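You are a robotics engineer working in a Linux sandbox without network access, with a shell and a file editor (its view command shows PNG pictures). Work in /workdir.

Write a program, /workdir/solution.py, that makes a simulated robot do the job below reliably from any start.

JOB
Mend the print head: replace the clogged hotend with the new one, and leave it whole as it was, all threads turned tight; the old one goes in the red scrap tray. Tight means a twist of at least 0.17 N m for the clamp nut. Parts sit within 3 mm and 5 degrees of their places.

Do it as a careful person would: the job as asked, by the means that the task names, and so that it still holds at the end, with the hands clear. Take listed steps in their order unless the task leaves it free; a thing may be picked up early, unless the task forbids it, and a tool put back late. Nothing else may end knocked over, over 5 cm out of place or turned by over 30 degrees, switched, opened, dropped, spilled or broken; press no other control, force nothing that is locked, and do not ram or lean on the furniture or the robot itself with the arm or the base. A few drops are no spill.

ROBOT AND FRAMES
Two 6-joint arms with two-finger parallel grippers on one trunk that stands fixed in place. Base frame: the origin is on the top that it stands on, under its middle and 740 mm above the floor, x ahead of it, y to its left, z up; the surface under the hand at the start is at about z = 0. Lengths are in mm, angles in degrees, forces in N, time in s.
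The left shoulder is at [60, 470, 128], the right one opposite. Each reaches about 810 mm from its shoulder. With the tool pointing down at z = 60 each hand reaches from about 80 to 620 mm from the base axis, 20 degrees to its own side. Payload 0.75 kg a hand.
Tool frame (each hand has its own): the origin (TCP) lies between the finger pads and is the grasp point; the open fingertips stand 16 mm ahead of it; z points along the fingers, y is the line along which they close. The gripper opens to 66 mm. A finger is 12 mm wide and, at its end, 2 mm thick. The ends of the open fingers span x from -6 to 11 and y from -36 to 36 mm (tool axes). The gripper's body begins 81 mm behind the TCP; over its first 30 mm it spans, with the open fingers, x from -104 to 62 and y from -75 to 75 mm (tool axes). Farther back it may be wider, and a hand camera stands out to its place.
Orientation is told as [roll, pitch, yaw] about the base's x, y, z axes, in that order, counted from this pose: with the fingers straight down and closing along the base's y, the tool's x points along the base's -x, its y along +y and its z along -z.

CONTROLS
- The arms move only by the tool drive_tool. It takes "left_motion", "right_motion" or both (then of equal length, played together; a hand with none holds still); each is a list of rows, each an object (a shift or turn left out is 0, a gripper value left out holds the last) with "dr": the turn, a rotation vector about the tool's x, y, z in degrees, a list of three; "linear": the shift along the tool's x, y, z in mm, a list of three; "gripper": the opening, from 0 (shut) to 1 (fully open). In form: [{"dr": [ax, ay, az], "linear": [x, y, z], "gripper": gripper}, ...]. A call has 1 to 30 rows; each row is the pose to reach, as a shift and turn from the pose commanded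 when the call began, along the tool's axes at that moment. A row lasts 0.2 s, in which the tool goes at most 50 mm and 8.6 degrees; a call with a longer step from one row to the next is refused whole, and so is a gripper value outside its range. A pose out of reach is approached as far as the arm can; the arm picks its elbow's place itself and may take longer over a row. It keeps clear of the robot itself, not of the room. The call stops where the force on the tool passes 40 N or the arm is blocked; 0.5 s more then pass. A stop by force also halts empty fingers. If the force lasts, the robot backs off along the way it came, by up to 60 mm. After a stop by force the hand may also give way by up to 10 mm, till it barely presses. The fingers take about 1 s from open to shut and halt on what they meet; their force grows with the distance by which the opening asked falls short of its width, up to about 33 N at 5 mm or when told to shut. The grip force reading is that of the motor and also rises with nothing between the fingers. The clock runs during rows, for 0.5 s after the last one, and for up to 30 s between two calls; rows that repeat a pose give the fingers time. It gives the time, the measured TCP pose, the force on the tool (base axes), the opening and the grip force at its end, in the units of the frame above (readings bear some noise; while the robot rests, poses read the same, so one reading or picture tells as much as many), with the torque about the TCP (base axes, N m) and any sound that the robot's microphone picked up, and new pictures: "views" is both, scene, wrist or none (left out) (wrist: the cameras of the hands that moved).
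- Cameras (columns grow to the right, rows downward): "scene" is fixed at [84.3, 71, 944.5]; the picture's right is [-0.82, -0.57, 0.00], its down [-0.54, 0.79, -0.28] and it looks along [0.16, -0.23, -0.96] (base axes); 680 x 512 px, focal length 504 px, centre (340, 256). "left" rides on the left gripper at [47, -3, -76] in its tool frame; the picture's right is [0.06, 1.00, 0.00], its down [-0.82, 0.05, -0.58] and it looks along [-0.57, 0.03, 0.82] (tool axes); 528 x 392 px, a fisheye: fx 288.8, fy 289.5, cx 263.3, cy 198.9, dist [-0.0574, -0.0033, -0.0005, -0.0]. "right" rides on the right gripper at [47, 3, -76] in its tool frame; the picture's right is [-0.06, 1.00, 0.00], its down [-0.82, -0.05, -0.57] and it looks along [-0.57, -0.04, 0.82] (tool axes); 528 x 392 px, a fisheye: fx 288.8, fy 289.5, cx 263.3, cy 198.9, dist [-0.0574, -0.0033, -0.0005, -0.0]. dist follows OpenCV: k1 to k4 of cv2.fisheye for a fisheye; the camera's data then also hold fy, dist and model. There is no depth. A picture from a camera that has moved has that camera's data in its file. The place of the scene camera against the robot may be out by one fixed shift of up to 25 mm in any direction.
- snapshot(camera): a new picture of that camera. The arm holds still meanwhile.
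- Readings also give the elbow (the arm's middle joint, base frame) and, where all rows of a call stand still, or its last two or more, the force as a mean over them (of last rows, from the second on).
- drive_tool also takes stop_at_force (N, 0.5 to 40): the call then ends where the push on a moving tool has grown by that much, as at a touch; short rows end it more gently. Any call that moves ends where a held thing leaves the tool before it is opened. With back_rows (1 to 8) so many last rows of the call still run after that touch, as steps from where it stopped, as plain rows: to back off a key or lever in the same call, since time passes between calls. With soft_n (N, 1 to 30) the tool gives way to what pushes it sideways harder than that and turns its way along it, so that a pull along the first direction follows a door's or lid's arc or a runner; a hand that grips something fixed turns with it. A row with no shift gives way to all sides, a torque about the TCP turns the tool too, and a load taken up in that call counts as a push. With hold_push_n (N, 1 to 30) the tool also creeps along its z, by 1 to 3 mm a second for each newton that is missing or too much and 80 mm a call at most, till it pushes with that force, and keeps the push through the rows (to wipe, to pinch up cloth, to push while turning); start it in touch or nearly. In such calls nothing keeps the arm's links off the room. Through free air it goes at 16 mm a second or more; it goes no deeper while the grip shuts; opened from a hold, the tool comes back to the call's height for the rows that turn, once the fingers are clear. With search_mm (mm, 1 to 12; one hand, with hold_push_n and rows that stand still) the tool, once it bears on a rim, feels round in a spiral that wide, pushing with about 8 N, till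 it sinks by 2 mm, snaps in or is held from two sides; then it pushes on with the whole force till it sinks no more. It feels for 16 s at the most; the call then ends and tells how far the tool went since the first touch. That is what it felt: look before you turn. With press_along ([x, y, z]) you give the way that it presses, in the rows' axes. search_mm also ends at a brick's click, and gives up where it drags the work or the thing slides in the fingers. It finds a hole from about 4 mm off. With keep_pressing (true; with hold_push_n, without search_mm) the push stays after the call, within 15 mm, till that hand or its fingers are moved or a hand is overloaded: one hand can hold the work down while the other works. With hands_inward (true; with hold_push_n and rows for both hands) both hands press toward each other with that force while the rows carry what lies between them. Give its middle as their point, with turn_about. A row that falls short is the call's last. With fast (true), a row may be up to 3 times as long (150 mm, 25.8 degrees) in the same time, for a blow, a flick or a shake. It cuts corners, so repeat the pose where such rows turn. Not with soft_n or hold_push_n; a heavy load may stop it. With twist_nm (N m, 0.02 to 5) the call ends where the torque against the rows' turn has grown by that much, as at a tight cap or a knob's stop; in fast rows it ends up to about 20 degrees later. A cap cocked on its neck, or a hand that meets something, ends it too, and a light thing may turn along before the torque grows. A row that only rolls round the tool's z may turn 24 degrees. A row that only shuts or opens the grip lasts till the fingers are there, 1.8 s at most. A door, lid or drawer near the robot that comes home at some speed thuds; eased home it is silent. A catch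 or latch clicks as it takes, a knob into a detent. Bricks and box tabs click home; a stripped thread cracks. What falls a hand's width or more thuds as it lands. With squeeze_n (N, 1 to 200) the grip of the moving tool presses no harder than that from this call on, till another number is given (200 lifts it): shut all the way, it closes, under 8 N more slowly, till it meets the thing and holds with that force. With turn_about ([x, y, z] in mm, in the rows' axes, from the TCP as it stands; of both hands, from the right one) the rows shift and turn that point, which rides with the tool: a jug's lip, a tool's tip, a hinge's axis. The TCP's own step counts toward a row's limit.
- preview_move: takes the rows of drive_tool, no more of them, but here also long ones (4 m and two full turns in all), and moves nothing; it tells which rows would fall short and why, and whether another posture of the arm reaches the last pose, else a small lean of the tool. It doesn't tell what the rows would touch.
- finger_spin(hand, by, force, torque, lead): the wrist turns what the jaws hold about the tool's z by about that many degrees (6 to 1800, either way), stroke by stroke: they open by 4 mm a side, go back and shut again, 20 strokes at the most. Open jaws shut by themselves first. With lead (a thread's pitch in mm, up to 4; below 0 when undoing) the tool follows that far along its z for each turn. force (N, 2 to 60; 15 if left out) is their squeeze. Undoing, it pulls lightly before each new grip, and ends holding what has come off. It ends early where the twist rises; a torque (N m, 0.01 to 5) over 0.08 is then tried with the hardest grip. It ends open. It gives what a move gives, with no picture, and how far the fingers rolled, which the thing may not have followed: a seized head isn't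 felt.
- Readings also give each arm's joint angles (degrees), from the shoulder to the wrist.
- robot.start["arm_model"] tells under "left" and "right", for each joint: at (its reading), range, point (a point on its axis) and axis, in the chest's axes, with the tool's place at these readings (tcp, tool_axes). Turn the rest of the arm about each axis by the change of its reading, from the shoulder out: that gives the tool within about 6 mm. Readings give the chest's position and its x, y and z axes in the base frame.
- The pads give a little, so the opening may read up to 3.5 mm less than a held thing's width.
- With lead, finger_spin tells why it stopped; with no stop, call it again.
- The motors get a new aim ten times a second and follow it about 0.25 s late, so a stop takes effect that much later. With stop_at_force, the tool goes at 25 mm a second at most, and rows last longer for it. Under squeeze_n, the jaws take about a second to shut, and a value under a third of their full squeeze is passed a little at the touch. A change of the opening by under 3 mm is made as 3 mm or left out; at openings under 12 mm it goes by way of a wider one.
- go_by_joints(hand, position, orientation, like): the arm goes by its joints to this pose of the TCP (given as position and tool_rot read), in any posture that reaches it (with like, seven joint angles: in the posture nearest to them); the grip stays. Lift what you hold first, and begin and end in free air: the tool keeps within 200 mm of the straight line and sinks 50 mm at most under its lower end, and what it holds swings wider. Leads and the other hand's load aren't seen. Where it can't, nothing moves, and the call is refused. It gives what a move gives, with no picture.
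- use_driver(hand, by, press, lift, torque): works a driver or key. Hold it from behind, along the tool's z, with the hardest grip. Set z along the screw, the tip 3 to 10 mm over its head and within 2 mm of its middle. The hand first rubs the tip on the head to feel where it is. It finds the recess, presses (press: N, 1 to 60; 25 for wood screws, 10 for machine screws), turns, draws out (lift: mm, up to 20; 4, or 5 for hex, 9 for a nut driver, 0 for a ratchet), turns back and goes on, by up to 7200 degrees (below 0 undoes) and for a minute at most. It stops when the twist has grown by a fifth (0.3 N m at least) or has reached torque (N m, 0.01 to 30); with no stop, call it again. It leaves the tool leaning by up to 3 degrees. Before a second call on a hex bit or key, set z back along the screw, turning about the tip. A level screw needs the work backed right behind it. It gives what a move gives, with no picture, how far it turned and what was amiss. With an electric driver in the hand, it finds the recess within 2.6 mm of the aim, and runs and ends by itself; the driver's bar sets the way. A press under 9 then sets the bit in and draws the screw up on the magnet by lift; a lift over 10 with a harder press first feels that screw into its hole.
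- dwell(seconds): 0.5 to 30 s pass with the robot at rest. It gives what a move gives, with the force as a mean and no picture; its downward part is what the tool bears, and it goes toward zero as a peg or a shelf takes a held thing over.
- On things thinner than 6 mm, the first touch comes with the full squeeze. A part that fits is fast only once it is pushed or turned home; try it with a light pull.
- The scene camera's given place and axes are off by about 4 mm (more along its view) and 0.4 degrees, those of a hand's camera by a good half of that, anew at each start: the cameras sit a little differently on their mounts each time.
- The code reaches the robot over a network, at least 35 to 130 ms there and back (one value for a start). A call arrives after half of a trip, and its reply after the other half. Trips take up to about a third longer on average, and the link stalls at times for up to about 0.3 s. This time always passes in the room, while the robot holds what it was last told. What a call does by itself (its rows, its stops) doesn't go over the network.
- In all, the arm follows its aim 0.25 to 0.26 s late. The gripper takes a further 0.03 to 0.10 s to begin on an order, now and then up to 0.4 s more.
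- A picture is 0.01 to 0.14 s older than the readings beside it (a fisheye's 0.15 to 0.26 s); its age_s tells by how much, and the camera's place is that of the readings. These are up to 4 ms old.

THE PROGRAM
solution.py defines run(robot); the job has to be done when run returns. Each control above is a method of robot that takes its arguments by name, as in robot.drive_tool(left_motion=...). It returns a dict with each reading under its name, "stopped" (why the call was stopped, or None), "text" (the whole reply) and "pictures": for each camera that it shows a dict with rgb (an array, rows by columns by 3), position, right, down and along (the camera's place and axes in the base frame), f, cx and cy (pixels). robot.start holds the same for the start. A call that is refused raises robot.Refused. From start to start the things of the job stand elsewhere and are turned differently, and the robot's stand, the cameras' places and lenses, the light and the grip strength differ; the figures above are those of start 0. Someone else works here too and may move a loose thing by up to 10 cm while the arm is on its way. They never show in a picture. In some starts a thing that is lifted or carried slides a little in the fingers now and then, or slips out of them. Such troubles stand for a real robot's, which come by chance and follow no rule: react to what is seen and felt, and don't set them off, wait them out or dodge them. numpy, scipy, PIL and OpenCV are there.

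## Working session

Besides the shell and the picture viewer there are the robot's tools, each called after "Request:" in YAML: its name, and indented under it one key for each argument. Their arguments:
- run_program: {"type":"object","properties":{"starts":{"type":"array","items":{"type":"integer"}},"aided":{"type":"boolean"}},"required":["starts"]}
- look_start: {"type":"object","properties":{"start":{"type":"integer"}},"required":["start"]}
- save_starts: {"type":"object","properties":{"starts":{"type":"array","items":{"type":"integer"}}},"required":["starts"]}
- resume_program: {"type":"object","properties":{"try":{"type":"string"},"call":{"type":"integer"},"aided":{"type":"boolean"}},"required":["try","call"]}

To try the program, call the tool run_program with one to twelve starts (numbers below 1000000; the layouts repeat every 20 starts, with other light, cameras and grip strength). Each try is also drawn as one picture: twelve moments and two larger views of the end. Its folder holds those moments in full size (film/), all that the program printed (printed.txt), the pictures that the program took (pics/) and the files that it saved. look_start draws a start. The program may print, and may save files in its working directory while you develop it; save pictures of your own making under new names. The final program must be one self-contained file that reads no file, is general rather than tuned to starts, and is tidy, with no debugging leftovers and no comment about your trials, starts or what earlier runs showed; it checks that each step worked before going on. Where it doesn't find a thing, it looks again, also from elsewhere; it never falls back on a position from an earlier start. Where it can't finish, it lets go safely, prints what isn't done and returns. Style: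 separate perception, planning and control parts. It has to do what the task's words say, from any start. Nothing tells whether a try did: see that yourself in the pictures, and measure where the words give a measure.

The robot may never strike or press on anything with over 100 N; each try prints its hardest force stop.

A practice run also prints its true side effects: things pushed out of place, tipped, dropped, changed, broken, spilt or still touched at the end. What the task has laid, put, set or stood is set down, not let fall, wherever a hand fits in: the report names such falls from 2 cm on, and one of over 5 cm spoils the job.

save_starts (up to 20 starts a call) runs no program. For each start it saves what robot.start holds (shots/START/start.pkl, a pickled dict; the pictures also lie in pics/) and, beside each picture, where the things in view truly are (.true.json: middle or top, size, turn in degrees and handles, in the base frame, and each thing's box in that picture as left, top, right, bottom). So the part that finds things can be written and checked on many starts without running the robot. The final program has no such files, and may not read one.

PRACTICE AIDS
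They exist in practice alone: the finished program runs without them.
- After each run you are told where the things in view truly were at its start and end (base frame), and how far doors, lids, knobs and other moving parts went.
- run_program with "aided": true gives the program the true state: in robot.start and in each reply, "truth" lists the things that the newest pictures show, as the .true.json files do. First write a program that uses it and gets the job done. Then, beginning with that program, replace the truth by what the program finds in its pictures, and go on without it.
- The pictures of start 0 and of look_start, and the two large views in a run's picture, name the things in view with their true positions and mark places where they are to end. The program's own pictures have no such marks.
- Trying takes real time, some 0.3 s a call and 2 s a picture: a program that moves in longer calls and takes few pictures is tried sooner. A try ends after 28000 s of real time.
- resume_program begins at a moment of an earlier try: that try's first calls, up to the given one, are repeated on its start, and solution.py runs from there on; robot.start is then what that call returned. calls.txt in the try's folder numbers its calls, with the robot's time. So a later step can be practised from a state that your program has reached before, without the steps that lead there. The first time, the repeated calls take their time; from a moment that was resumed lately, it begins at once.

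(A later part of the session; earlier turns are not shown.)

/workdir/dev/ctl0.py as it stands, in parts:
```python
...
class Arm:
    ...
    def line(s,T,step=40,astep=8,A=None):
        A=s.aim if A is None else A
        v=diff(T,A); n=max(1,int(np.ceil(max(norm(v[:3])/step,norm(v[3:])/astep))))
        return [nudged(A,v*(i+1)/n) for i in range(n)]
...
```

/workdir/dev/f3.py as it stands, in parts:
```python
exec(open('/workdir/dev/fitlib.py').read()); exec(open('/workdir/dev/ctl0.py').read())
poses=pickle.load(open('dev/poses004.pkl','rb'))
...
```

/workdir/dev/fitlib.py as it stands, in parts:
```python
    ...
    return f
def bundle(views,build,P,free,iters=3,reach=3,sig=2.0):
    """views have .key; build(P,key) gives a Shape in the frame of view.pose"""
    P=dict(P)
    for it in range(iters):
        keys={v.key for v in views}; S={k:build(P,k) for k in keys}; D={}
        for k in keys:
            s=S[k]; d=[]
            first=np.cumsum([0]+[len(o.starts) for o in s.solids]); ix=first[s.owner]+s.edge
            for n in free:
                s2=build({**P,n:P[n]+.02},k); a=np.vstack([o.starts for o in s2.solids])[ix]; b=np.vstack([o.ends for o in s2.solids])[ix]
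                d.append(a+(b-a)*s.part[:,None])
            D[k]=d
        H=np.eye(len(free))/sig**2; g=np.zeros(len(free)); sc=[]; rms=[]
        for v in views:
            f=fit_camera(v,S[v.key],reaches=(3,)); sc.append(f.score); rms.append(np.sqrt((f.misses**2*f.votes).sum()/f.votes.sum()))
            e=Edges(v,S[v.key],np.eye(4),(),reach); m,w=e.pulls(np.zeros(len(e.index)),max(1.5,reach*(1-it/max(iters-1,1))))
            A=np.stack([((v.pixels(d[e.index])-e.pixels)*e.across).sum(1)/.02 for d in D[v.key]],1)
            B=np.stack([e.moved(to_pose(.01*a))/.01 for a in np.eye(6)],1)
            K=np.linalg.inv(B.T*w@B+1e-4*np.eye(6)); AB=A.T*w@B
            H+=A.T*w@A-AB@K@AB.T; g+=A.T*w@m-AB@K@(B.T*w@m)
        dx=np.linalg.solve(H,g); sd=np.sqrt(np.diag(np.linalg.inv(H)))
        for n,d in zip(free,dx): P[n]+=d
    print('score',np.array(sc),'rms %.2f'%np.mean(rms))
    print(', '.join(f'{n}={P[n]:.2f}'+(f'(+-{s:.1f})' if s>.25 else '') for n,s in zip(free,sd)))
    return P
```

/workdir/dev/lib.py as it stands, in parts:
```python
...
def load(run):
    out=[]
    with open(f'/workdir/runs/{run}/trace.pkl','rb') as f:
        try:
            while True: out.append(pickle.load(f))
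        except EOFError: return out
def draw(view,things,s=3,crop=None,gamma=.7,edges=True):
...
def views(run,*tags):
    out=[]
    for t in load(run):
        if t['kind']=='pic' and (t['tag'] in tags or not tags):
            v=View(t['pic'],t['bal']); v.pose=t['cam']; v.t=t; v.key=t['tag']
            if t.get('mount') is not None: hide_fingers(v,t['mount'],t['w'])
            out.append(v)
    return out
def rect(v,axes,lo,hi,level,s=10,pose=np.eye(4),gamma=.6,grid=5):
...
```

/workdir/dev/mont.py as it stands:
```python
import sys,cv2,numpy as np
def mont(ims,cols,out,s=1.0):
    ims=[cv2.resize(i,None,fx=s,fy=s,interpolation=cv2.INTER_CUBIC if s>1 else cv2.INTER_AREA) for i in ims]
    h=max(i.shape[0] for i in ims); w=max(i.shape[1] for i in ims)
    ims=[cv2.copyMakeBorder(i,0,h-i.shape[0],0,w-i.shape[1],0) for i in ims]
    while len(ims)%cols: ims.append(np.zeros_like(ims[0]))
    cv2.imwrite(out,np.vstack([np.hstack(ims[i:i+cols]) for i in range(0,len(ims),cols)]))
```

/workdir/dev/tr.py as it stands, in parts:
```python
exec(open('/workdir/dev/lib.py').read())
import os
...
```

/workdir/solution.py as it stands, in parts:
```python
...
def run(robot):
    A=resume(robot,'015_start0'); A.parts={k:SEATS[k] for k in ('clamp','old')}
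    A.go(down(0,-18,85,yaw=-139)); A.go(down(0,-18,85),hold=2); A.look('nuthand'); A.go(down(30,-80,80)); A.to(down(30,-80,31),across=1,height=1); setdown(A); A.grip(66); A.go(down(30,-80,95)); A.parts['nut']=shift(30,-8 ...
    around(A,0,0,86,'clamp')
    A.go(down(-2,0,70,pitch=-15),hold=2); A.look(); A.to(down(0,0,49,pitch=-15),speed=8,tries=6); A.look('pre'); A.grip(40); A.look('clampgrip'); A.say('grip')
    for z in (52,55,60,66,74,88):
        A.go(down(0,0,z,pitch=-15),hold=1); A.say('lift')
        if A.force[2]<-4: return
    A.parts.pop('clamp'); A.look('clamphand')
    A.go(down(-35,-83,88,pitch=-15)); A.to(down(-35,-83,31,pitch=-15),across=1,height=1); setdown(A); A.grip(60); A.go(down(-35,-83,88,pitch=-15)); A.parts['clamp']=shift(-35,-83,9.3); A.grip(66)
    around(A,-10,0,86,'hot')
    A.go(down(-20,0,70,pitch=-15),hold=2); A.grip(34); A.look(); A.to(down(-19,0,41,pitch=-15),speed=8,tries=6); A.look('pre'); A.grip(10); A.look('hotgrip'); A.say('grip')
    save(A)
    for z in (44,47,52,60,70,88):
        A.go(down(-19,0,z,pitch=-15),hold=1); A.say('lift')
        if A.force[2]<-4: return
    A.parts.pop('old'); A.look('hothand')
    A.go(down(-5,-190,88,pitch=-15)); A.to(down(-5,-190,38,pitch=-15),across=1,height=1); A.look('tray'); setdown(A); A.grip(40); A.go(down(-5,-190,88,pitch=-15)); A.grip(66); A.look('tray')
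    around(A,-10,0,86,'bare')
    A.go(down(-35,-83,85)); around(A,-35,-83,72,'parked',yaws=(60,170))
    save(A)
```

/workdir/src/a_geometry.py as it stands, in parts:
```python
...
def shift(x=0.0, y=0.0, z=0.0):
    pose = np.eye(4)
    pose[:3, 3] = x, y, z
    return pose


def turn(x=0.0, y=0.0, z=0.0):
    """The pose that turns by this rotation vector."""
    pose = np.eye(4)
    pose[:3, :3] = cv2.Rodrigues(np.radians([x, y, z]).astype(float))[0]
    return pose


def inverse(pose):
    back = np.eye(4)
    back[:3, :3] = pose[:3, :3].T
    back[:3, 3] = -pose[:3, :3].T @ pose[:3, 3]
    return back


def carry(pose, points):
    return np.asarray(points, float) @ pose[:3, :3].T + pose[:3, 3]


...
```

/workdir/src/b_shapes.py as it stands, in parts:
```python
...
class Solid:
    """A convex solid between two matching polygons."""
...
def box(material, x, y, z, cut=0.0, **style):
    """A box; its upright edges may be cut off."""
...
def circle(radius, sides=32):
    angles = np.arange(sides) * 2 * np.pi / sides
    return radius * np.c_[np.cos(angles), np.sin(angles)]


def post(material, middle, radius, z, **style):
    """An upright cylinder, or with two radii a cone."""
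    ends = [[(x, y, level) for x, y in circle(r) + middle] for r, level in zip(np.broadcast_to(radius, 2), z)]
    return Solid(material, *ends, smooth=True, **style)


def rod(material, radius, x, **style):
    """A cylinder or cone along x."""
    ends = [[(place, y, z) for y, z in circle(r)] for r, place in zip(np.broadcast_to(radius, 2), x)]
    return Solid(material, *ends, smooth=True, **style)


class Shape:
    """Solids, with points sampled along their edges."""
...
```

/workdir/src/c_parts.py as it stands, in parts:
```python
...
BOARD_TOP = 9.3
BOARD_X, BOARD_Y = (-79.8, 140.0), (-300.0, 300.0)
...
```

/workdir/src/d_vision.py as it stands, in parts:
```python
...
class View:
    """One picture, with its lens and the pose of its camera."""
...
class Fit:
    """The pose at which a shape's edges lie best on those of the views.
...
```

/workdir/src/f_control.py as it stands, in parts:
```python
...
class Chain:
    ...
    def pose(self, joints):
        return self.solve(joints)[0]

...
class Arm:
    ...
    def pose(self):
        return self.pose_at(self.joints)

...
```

View /workdir/view/a.png

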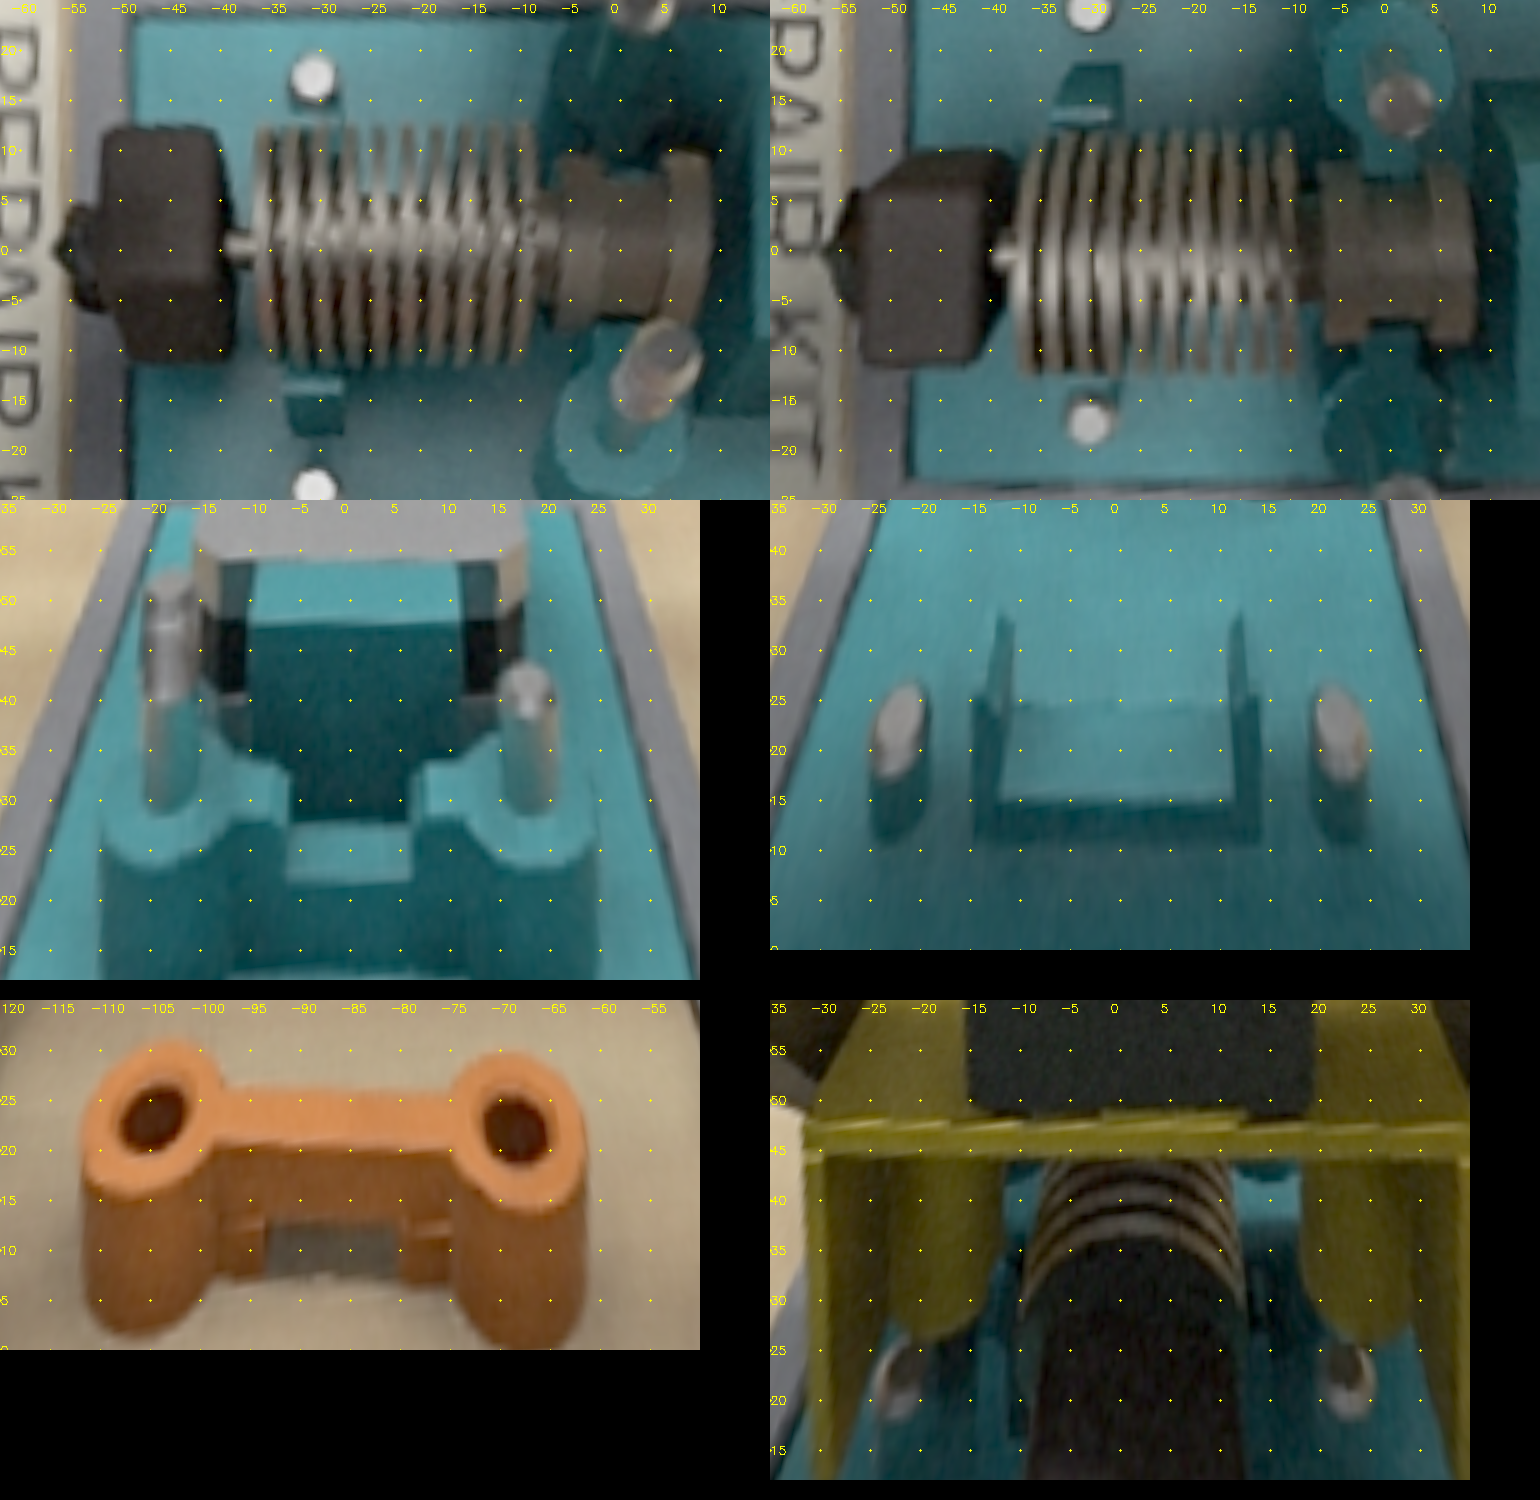

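```bash
cd /workdir && python3 - <<'EOF'
exec(open('dev/lib.py').read())
X=[];Y=[];Z=[];LB=[]
for run in ('007_start1','007_start6','012_start0','015_start0','017_start0'):
    D=[t for t in load(run) if t['kind']=='drive' and t['side']=='right']
    for a,b in zip(D,D[1:]):
        if b['reply']['time']-a['reply']['time']<1.15 and np.abs(b['cmd']-a['cmd']).max()<1.6 and abs(b['reply']['right_contact_force'][2])<3:
            X.append(b['cmd']-a['q']); Y.append(b['q']-a['q']); Z.append(b['cmd']-a['cmd'])
X=np.array(X);Y=np.array(Y);Z=np.array(Z); print(len(X))
ims=[]
for A in (X,Z):
  for j in (0,1,2,3,4):
    im=np.full((300,300,3),255,np.uint8); s=[300,100,150,150,120][j]
    cv2.line(im,(150,0),(150,300),(200,200,200)); cv2.line(im,(0,150),(300,150),(200,200,200)); cv2.line(im,(0,300),(300,0),(200,200,200))
    for x,y in zip(A[:,j],Y[:,j]): cv2.circle(im,(int(150+x*s),int(150-y*s)),2,(200,0,0),-1)
    cv2.putText(im,f'J{j+1} +-{150/s:.1f}',(5,15),0,.5,(0,0,0)); ims.append(im)
mont(ims,5,'view/a.png')
for name,A in (('lead',X),('dcmd',Z),('both',np.c_[X,Z])):
    A=np.c_[A,np.ones(len(A))]; W=np.linalg.lstsq(A,Y,rcond=None)[0]; print(name,(Y-A@W).std(0),Y.std(0)); 
print(W.T)
EOF
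```

```text
206
lead [0.06 0.13 0.11 0.13 0.19 0.15] [0.1  0.17 0.17 0.15 0.29 0.2 ]
dcmd [0.07 0.14 0.13 0.12 0.21 0.14] [0.1  0.17 0.17 0.15 0.29 0.2 ]
both [0.06 0.12 0.11 0.11 0.18 0.13] [0.1  0.17 0.17 0.15 0.29 0.2 ]
[[ 0.28 -0.01 -0.02  0.04  0.01 -0.   -0.08  0.03 -0.03  0.05 -0.03  0.19 -0.02]
 [ 0.02  0.12  0.1   0.01 -0.03 -0.01 -0.38  0.01 -0.16 -0.12 -0.04  0.52  0.07]
 [-0.01  0.05  0.25  0.01  0.02 -0.07  0.21 -0.01  0.22 -0.1  -0.04 -0.02  0.02]
 [-0.01  0.01 -0.01  0.08 -0.07 -0.02 -0.16 -0.05 -0.25  0.35 -0.02 -0.24 -0.04]
 [ 0.19 -0.07 -0.1   0.01  0.3  -0.07 -0.21 -0.06  0.05  0.1   0.31  0.42 -0.04]
 [-0.05 -0.03  0.05  0.22  0.04  0.42  0.14  0.09  0.15 -0.27  0.01  0.43 -0.05]]
```

View /workdir/view/a.png

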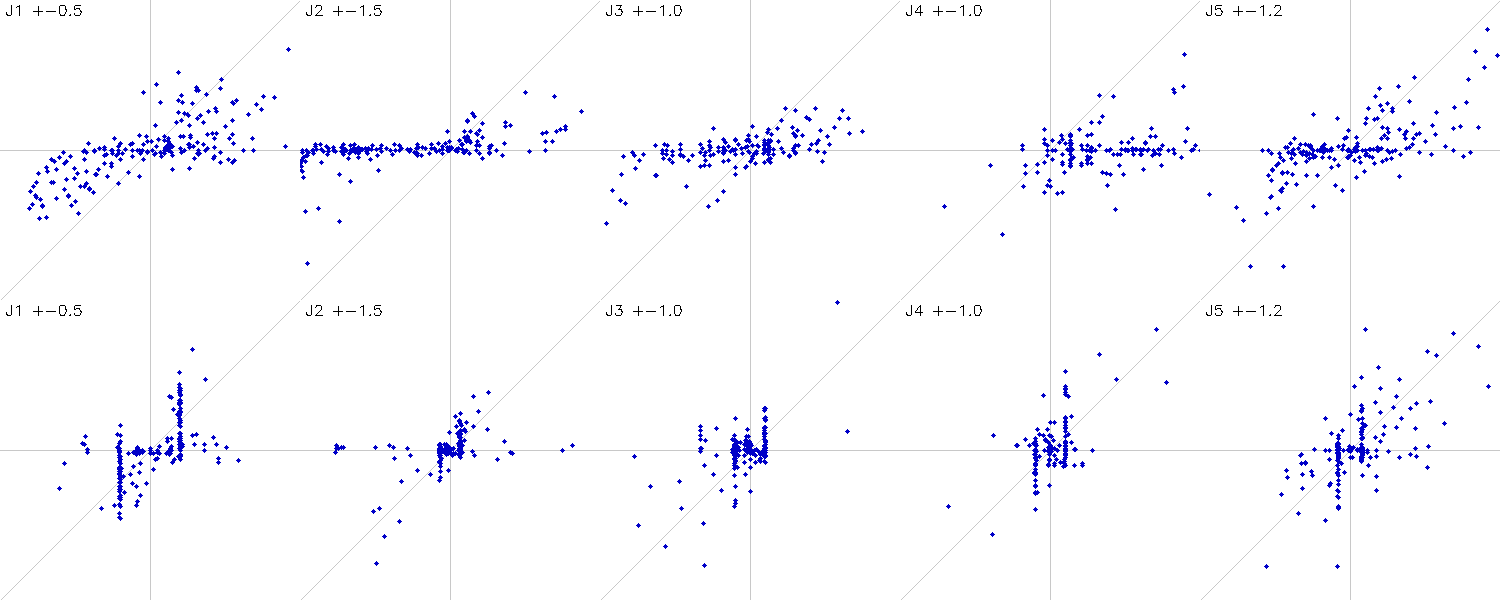

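```bash
cd /workdir && cat >> dev/lib.py <<'EOF'
def fit_camera(view,shape,slack=(8,8,8,4,4,4),reaches=(24,12,6,3),pose=np.eye(4)):
    f=Fit([view],shape,pose,slack,reaches=reaches,pivot=view.pose)
    view.pose=pose@inverse(f.pose)@view.pose
    return f
def moved(solids,pose):
    out=[]
    for s in solids:
        n=len(s.corners)//2; c=carry(pose,s.corners); out.append(Solid(s.material,c[:n],c[n:],smooth=not s.sharp[-1],outlined=s.outlined))
    return out
_t=open('/workdir/dev/fitlib.py').read(); exec(_t[_t.index('def bundle'):])
EOF
python3 - <<'EOF'
exec(open('/workdir/dev/lib.py').read())
L=[r for r in pickle.load(open('runs/003_start0/log.pkl','rb'))]
print([r['tag'] for r in L])
ims=[]
for r in [r for r in L if r['tag']=='hot'][:6]:
    v=View(r['pictures']['left']); ims.append(draw(v,[],s=2.5,crop=((177,72,11),(100,90))))
O=views('012_start0','open')
ims+= [rect(O[2],(0,1),(-65,100),(5,150),13,s=8),rect(O[1],(0,1),(-65,100),(5,150),13,s=8),rect(O[2],(0,1),(-65,175),(5,225),13,s=8)]
mont(ims,3,'view/a.png')
EOF
```

```text
['hot', 'hot', 'hot', 'hot', 'hot', 'hot', 'hot', 'hot', 'hot', 'hot', 'hot', 'hot', 'grip1.00', 'grip0.75', 'grip0.50', 'grip0.25', 'grip0.00', 'grip1.00']
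```

View /workdir/view/a.png

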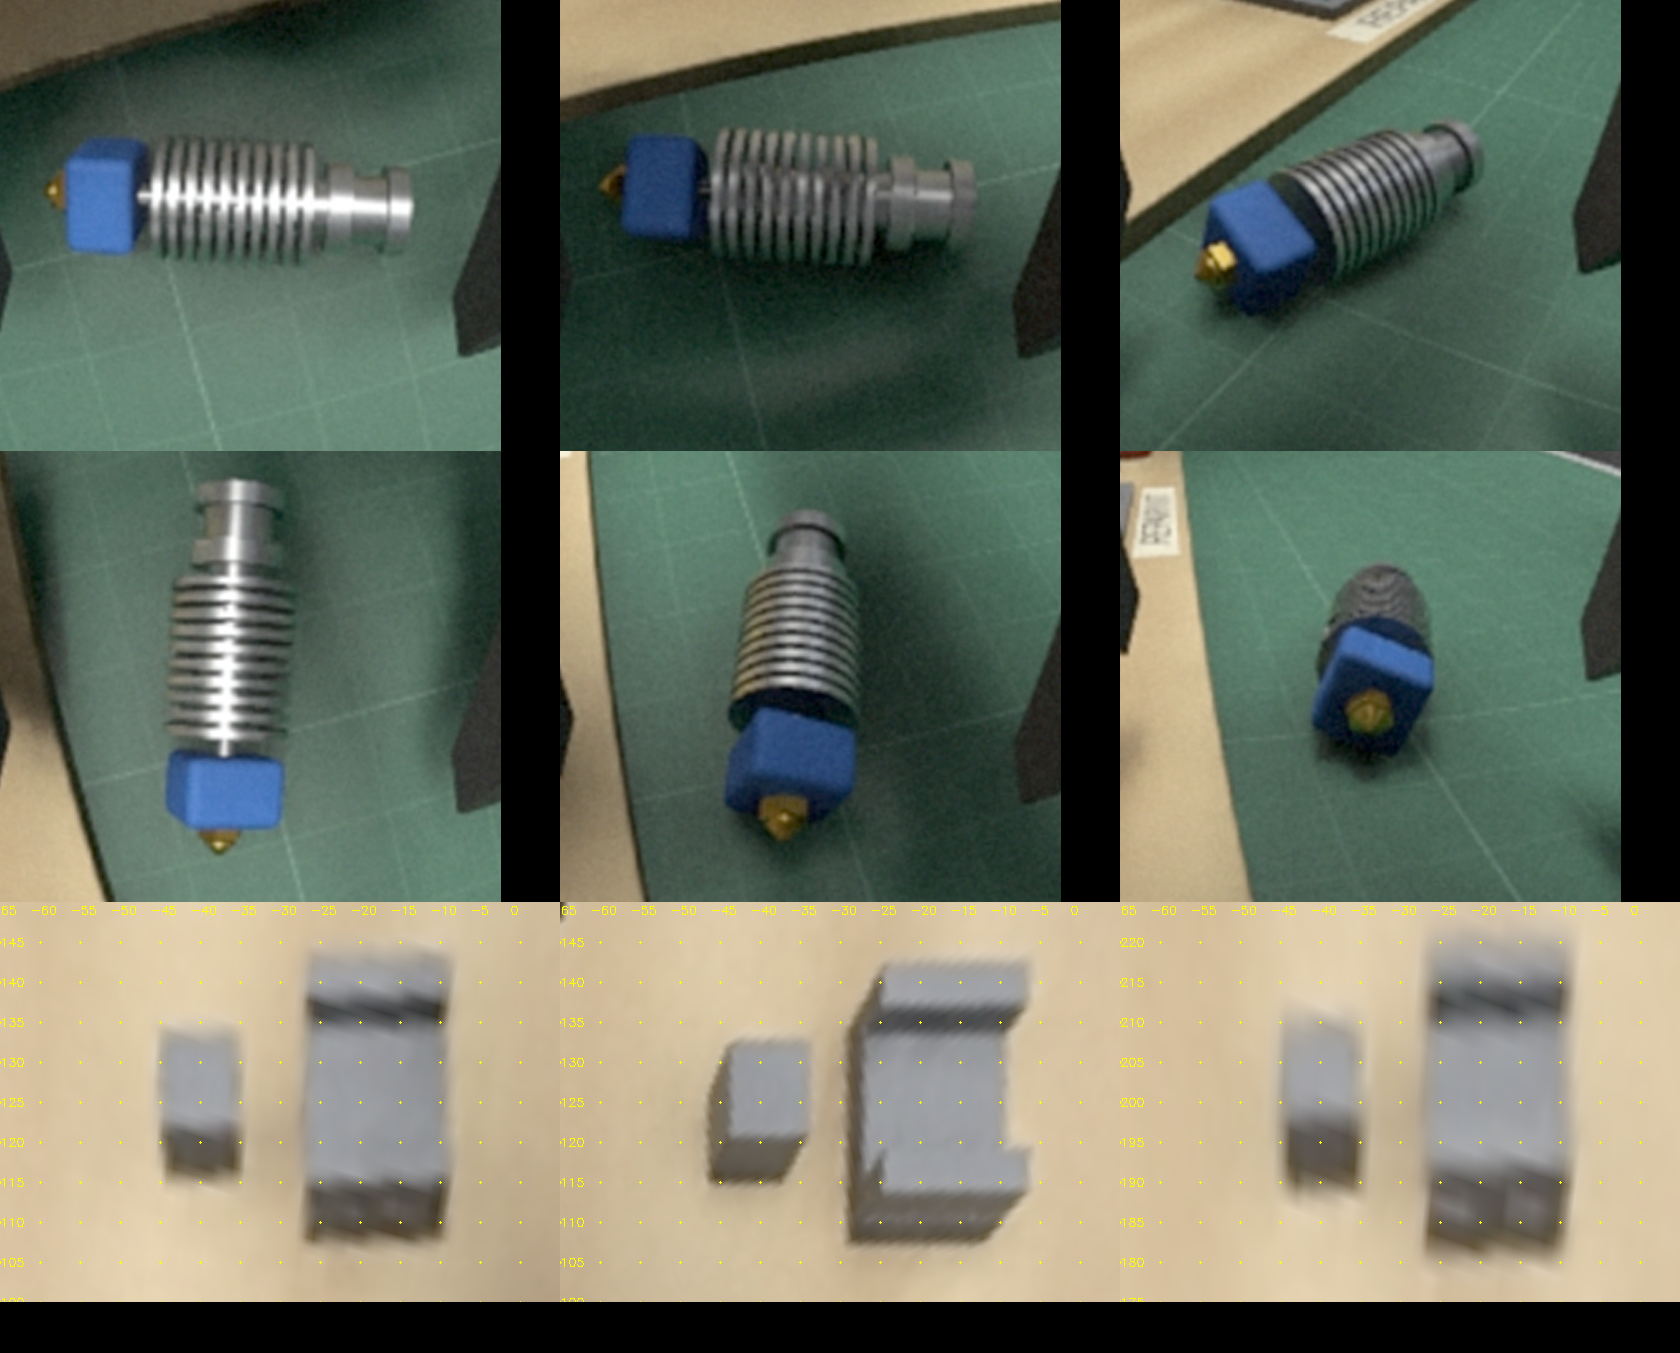

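```bash
cd /workdir && cat > dev/m2.py <<'EOF'
exec(open('/workdir/dev/lib.py').read())
def kit(P):
    g=type('P',(),P)
    S=[box("wood", BOARD_X, BOARD_Y, (0, BOARD_TOP)),
    box("label", (-76, -62), (-50, 50), (8, BOARD_TOP + 0.2)),
    box("grey", (g.f0, g.f1), (-g.fy, g.fy), (BOARD_TOP, 15.1)),
    box("black", (-52.7, 64.7), (-34.7, 34.7), (9, 15.12), outlined=False)]
    for y in (g.cy1,g.cy2):
        S+=[box('grey',(g.p0,g.p1),(y-g.pw,y+g.pw),(9.3,g.pz)),box('grey',(g.u0,g.u1),(y-g.ui,y+g.ui),(9.3,g.uz)),
            box('grey',(g.u0,g.u1),(y+g.ui,y+g.uw),(9.3,g.uh)),box('grey',(g.u0,g.u1),(y-g.uw,y-g.ui),(9.3,g.uh))]
    S+=[box("teal", (g.t0, g.t1), (-g.ty, g.ty), (9, 15.4)),
    box("steel", (g.m0, g.m1), (-g.my, g.my), (g.b1, 39.2), cut=3.9),box("black", (g.m0+.1, g.m1-.1), (-g.my+.1, g.my-.1), (g.b0, g.b1), cut=3.9,outlined=False),box("steel", (g.m0, g.m1), (-g.my, g.my), (15.3,g.b0), cut=3.9),
    box("teal", (g.k0, 20), (-g.ky, g.ky), (15.3, 39.3)),
    *[post("teal", (g.px, y), 7, (15.3, 31)) for y in (-18, 18)],
    post('steel',(g.sx,-18),g.sr,(31,g.sz)),post('steel',(g.sx,18),g.nr,(31,g.nz)),
    *[post('steel',(g.gx,y*g.gy),g.gr,(15.3,g.gz)) for y in (-1,1)]]
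    return S
def hot(P,m='blue',steel='steel'):
    g=type('P',(),P)
    return moved([box(m,(-g.bw,g.bw),(-g.bw,g.bw),(g.h0,g.h1),cut=g.bc)],turn(y=90))+[rod('brass',g.zr,(g.z1,g.h0)),rod('brass',(.6,g.zr2),(-32,g.z1)),
        rod(steel,g.r,(g.s0,g.s1)),rod(steel,5,(g.s1,g.c0),outlined=False),rod(steel,g.cr,(g.c0,g.c1)),rod(steel,g.vr,(g.c1,g.c2)),rod(steel,g.cr,(g.c2,32))]
def clamp(P):
    g=type('P',(),P)
    return [box("orange", (-g.aw, g.aw), (-12, 12), (g.az, 14)),box("orange", (-g.aw2, g.aw2), (g.ay, 12), (g.az2, g.az)),box("orange", (-g.aw2, g.aw2), (-12,-g.ay), (g.az2, g.az)),
    *[post("orange", (0, y), g.ar, (0, 14)) for y in (-18, 18)],*[post("black", (0, y), g.ah, (9, 14.02)) for y in (-18, 18)]]
K=dict(f0=-59,f1=70.5,fy=40.4,cy1=125,cy2=200,p0=-45,p1=-35,pw=5,pz=16,u0=-27,u1=-9,ui=9,uw=13,uz=13,uh=17,t0=-52,t1=63,ty=34,m0=20,m1=62,my=21,b0=21,b1=33,k0=11,ky=12,px=0,sx=0,sr=3,sz=51.5,nr=2.6,nz=41,gx=-31,gy=22,gr=2.4,gz=22.3)
H=dict(bw=8.5,h0=-27,h1=-15,bc=1,zr=3.8,zr2=3,z1=-29.7,r=11,s0=-12,s1=16.2,c0=18,c1=22,c2=28,cr=8,vr=6)
A=dict(aw=2.55,aw2=2.7,az=6,az2=.5,ay=6.5,ar=7,ah=3.3)
if __name__=='__main__':
    V=views('017_start0','bare')
    K=bundle(V,lambda P,k:Shape(kit(P)),K,list(K),iters=5,reach=4)
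    ims=[draw(v,[(Shape(kit(K)),np.eye(4))],2,((-10,10,30),(130,130))) for v in V[:3]]
    L=[r for r in pickle.load(open('runs/003_start0/log.pkl','rb')) if r['tag']=='hot']; S=Shape(hot(H),1.); V=[]; last=None
    for r in L:
        v=View(r['pictures']['left']); v.key=0
        if last is None: f=max((Fit([v],S,shift(177+dx,72+dy,11)@turn(z=a)@turn(x=b),(5,5,5,20,5,10),reaches=(14,6,3)) for a in (-109,71) for b in (0,30,60) for dx in (-4,4) for dy in (-4,4)),key=lambda f:f.score)
        else: f=Fit([v],S,last,(5,5,5,5,3,3),reaches=(16,8,4,3))
        last=f.pose; print('%.2f'%f.score,f.pose[:3,3],Rotation.from_matrix(f.pose[:3,:3]).as_euler('xyz',degrees=True),f.doubt)
        v.pose=inverse(f.pose)@v.pose; V.append(v)
    H=bundle(V,lambda P,k:Shape(hot(P),1.),H,[k for k in H],iters=5,reach=3,sig=.5)
    ims+=[draw(v,[(Shape(hot(H),1.),np.eye(4))],3,((0,0,0),(87,87))) for v in V[:6]]
    mont(ims,3,'view/a.png')
EOF
python3 dev/m2.py
```

```text
score [0.53 0.55 0.53 0.51 0.54] rms 0.31
f0=-58.60, f1=70.87, fy=40.94, cy1=125.90(+-0.3), cy2=201.41(+-0.6), p0=-44.63(+-0.3), p1=-34.58, pw=5.73(+-0.3), pz=15.41(+-0.4), u0=-26.57, u1=-8.70, ui=8.68(+-0.3), uw=14.00, uz=13.37(+-0.4), uh=16.35(+-0.3), t0=-53.11, t1=62.90, ty=35.12, m0=19.99, m1=62.14, my=21.08, b0=23.87(+-0.4), b1=32.59(+-0.3), k0=11.02, ky=11.98, px=-0.02, sx=-0.10, sr=2.95, sz=51.12(+-0.3), nr=2.91, nz=41.60(+-0.3), gx=-31.19, gy=22.67, gr=2.27, gz=23.04(+-0.3)
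0.36 [182.15  74.95   9.06] [  17.45    1.57 -111.12] [0.11 0.11 0.49 1.79 1.23 0.33]
0.43 [184.    74.12   9.98] [  21.96    0.39 -110.21] [0.1  0.12 0.46 1.05 0.96 0.29]
0.28 [185.52  67.81   8.16] [  19.64    2.55 -110.11] [0.66 0.46 0.9  1.82 0.81 0.54]
0.40 [180.19  69.88  11.32] [  17.7     3.2  -109.41] [0.09 0.16 0.44 1.66 0.71 0.35]
0.34 [179.36  70.56   9.47] [  18.09    6.82 -109.18] [0.64 0.23 0.8  1.5  0.68 0.35]
0.28 [174.65  68.1   11.72] [  15.93    7.37 -110.15] [1.54 0.23 0.48 1.55 0.56 0.54]
0.34 [174.5   72.19   8.36] [  18.72    7.95 -112.22] [0.49 0.53 0.59 2.08 0.6  0.59]
0.32 [173.98  74.64  11.68] [  21.21    9.96 -109.85] [0.12 0.64 0.27 1.93 0.45 0.82]
0.32 [178.36  69.87   5.5 ] [  19.8     9.88 -110.71] [0.99 0.32 0.91 1.72 0.7  0.4 ]
0.23 [180.45  70.37   5.51] [  20.33    6.2  -109.48] [0.22 0.34 1.11 3.04 1.14 0.57]
0.19 [181.71  70.21   3.83] [  21.98    5.56 -110.55] [0.41 0.23 1.08 3.44 1.49 0.72]
0.14 [181.1   73.58   4.45] [  20.77    5.74 -108.75] [0.76 0.6  1.23 3.32 1.41 0.94]
score [0.42 0.46 0.31 0.43 0.39 0.3  0.39 0.36 0.34 0.25 0.18 0.16] rms 0.60
bw=7.94, h0=-25.98, h1=-14.66, bc=-0.11, zr=3.36, zr2=2.86, z1=-29.39, r=10.84, s0=-11.02, s1=16.60, c0=18.10, c1=22.06, c2=28.11, cr=7.42, vr=5.72
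```

View /workdir/view/a.png

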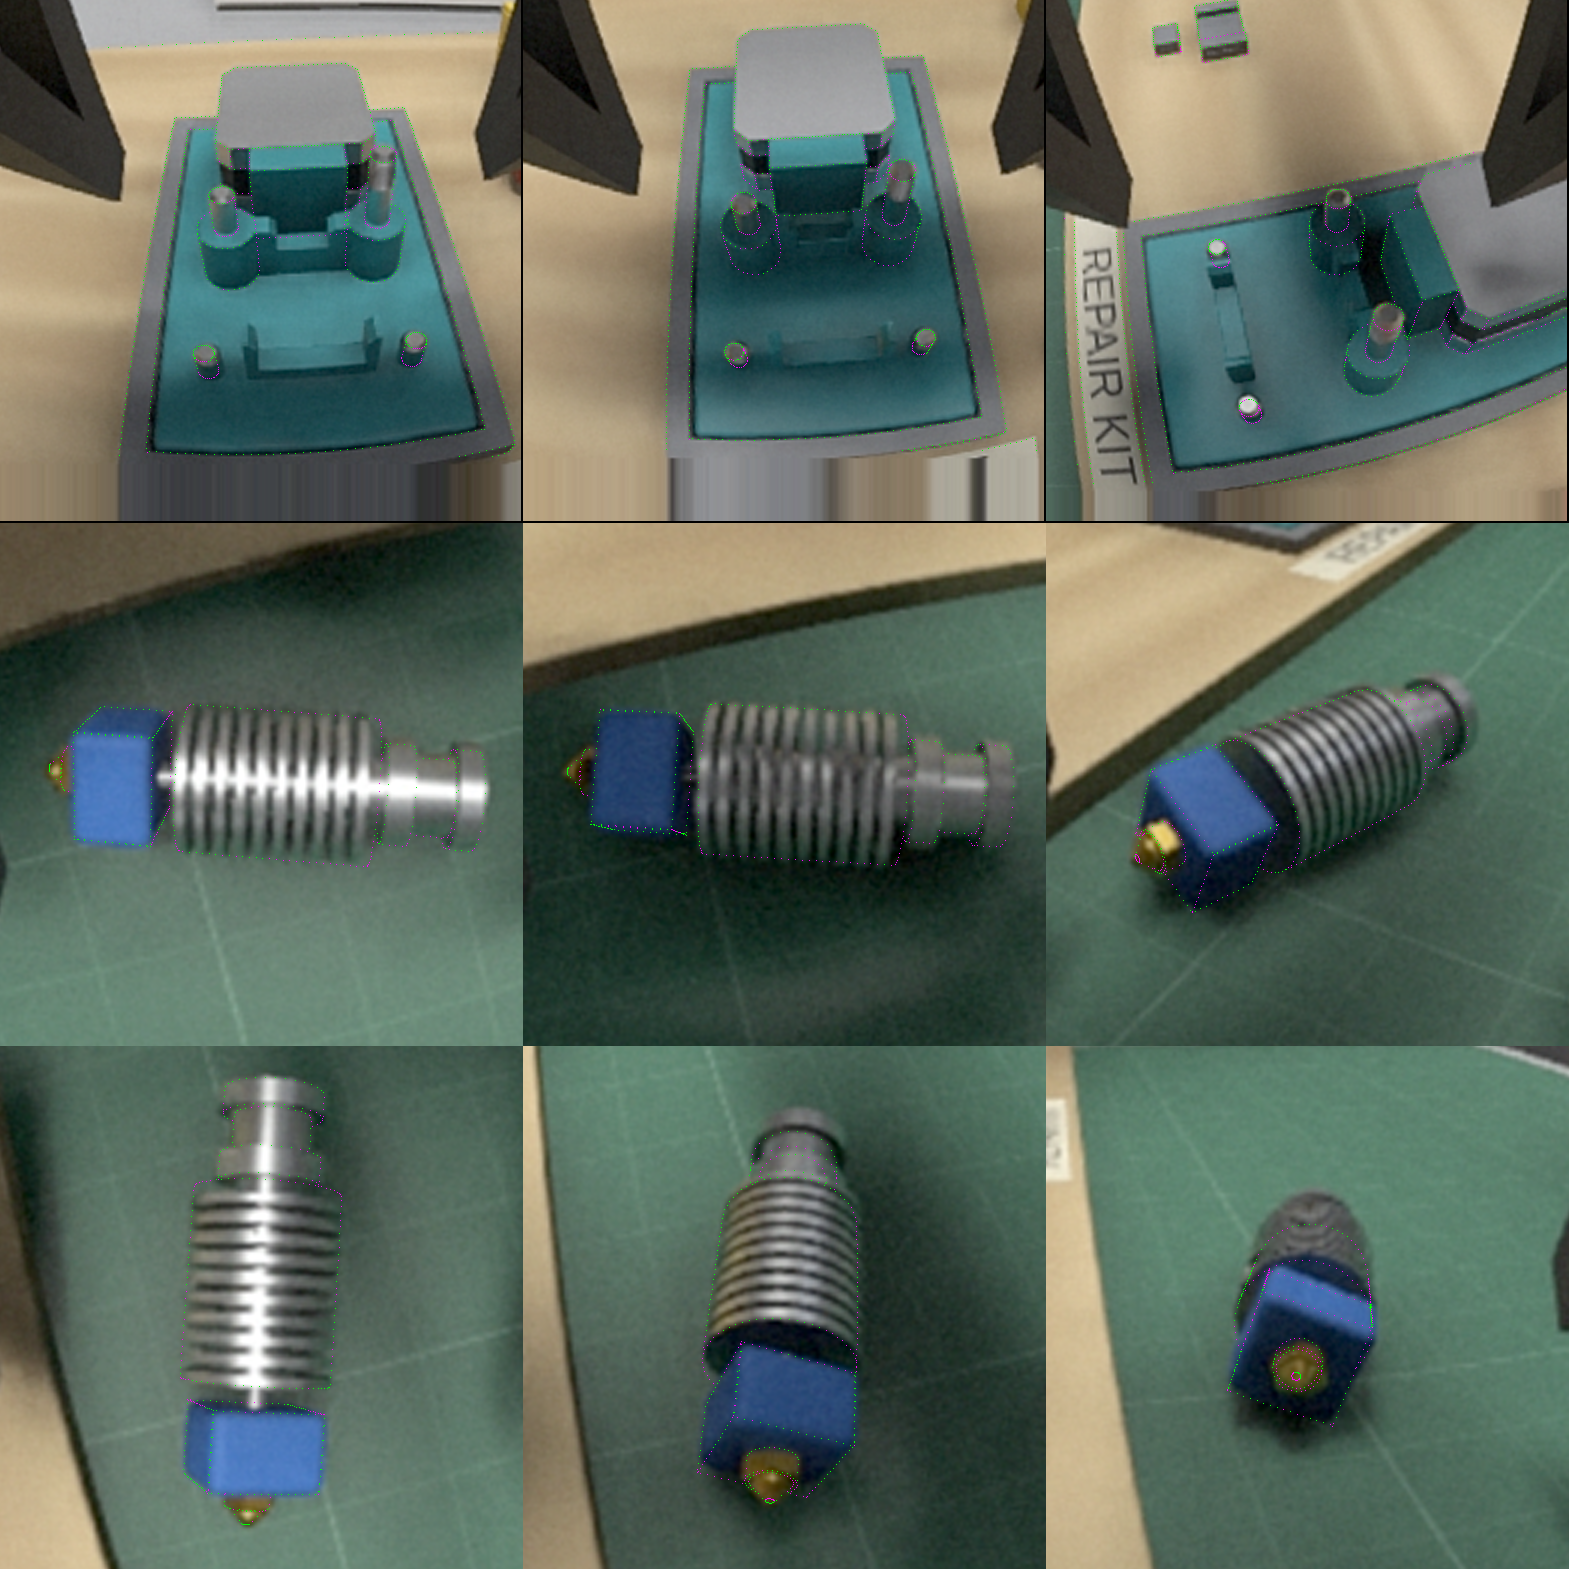

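```bash
cd /workdir && mkdir -p old && cp -r src old/src1 && cp dev/exp_common.py old/ && cat > /tmp/m.py <<'EOF'
__name__='x'
exec(open('/workdir/dev/m2.py').read())
V=views('017_start0','bare')
K=bundle(V,lambda P,k:Shape(kit(P)),K,'cy1 cy2 p0 p1 pw pz u0 u1 ui uw uz uh b0 b1 sr sz nr nz gx gy gr gz'.split(),iters=4,reach=3)
KS=kit(K)
V=views('017_start0','hot'); P=dict(H,bw=8,bc=.5,ox=0,oy=0,oz=0,orl=9,oyaw=0)
for r in (9,):
    P['orl']=r; P=bundle(V,lambda P,k:Shape(KS+moved(hot(P,'burnt'),shift(-25+P['ox'],P['oy'],31+P['oz'])@turn(z=P['oyaw'])@turn(x=P['orl']))),P,'bw h0 h1 r s0 s1 c0 c1 c2 cr vr ox oy oz orl oyaw'.split(),iters=4,reach=3,sig=1)
V=views('017_start0','clamp'); Q=dict(A,ox=0,oy=0,oz=0)
HS=moved(hot(P,'burnt'),shift(-25+P['ox'],P['oy'],31+P['oz'])@turn(x=P['orl']))
Q=bundle(V,lambda P,k:Shape(KS+HS+moved(clamp(P),shift(P['ox'],P['oy'],31+P['oz']))),Q,list(Q),iters=4,reach=3,sig=1)
O=views('012_start0','open'); T=views('017_start0','tray')
ims=[rect(O[3],(0,1),(-80,-275),(60,-105),31,s=4,grid=10),draw(T[0],[],1.3),draw(T[1],[],1.3)]
for v in (views('011_start0','pressing')[0],T[0],T[1]):
    v.rgb[~v.clear]+=(40,0,0); ims.append(draw(v,[],1.3))
mont(ims,3,'view/a.png',.8)
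EOF
python3 /tmp/m.py
```

```text
score [0.48 0.45 0.46 0.45 0.46] rms 0.39
cy1=124.62(+-0.3), cy2=199.77(+-0.5), p0=-44.50(+-0.3), p1=-34.61, pw=5.83(+-0.3), pz=15.51(+-0.4), u0=-26.50, u1=-8.85, ui=8.69(+-0.3), uw=13.83, uz=13.52(+-0.3), uh=16.53(+-0.3), b0=23.14(+-0.4), b1=31.76(+-0.3), sr=2.94, sz=50.54(+-0.3), nr=2.88, nz=41.06(+-0.3), gx=-30.98, gy=22.44, gr=2.26, gz=22.76(+-0.3)
score [0.45 0.43 0.44 0.44 0.43] rms 0.42
bw=7.80, h0=-26.95, h1=-14.70, r=10.97, s0=-11.05, s1=15.21, c0=18.14, c1=21.98, c2=28.38, cr=8.06, vr=6.07, ox=0.04, oy=0.12, oz=-0.17, orl=6.38(+-0.7), oyaw=-0.16
score [0.44 0.45 0.4  0.4  0.41] rms 0.48
aw=2.61, aw2=2.49(+-0.3), az=6.56(+-0.3), az2=0.28(+-0.5), ay=6.11(+-0.5), ar=6.84, ah=3.05, ox=-0.02, oy=0.32, oz=-0.07
```

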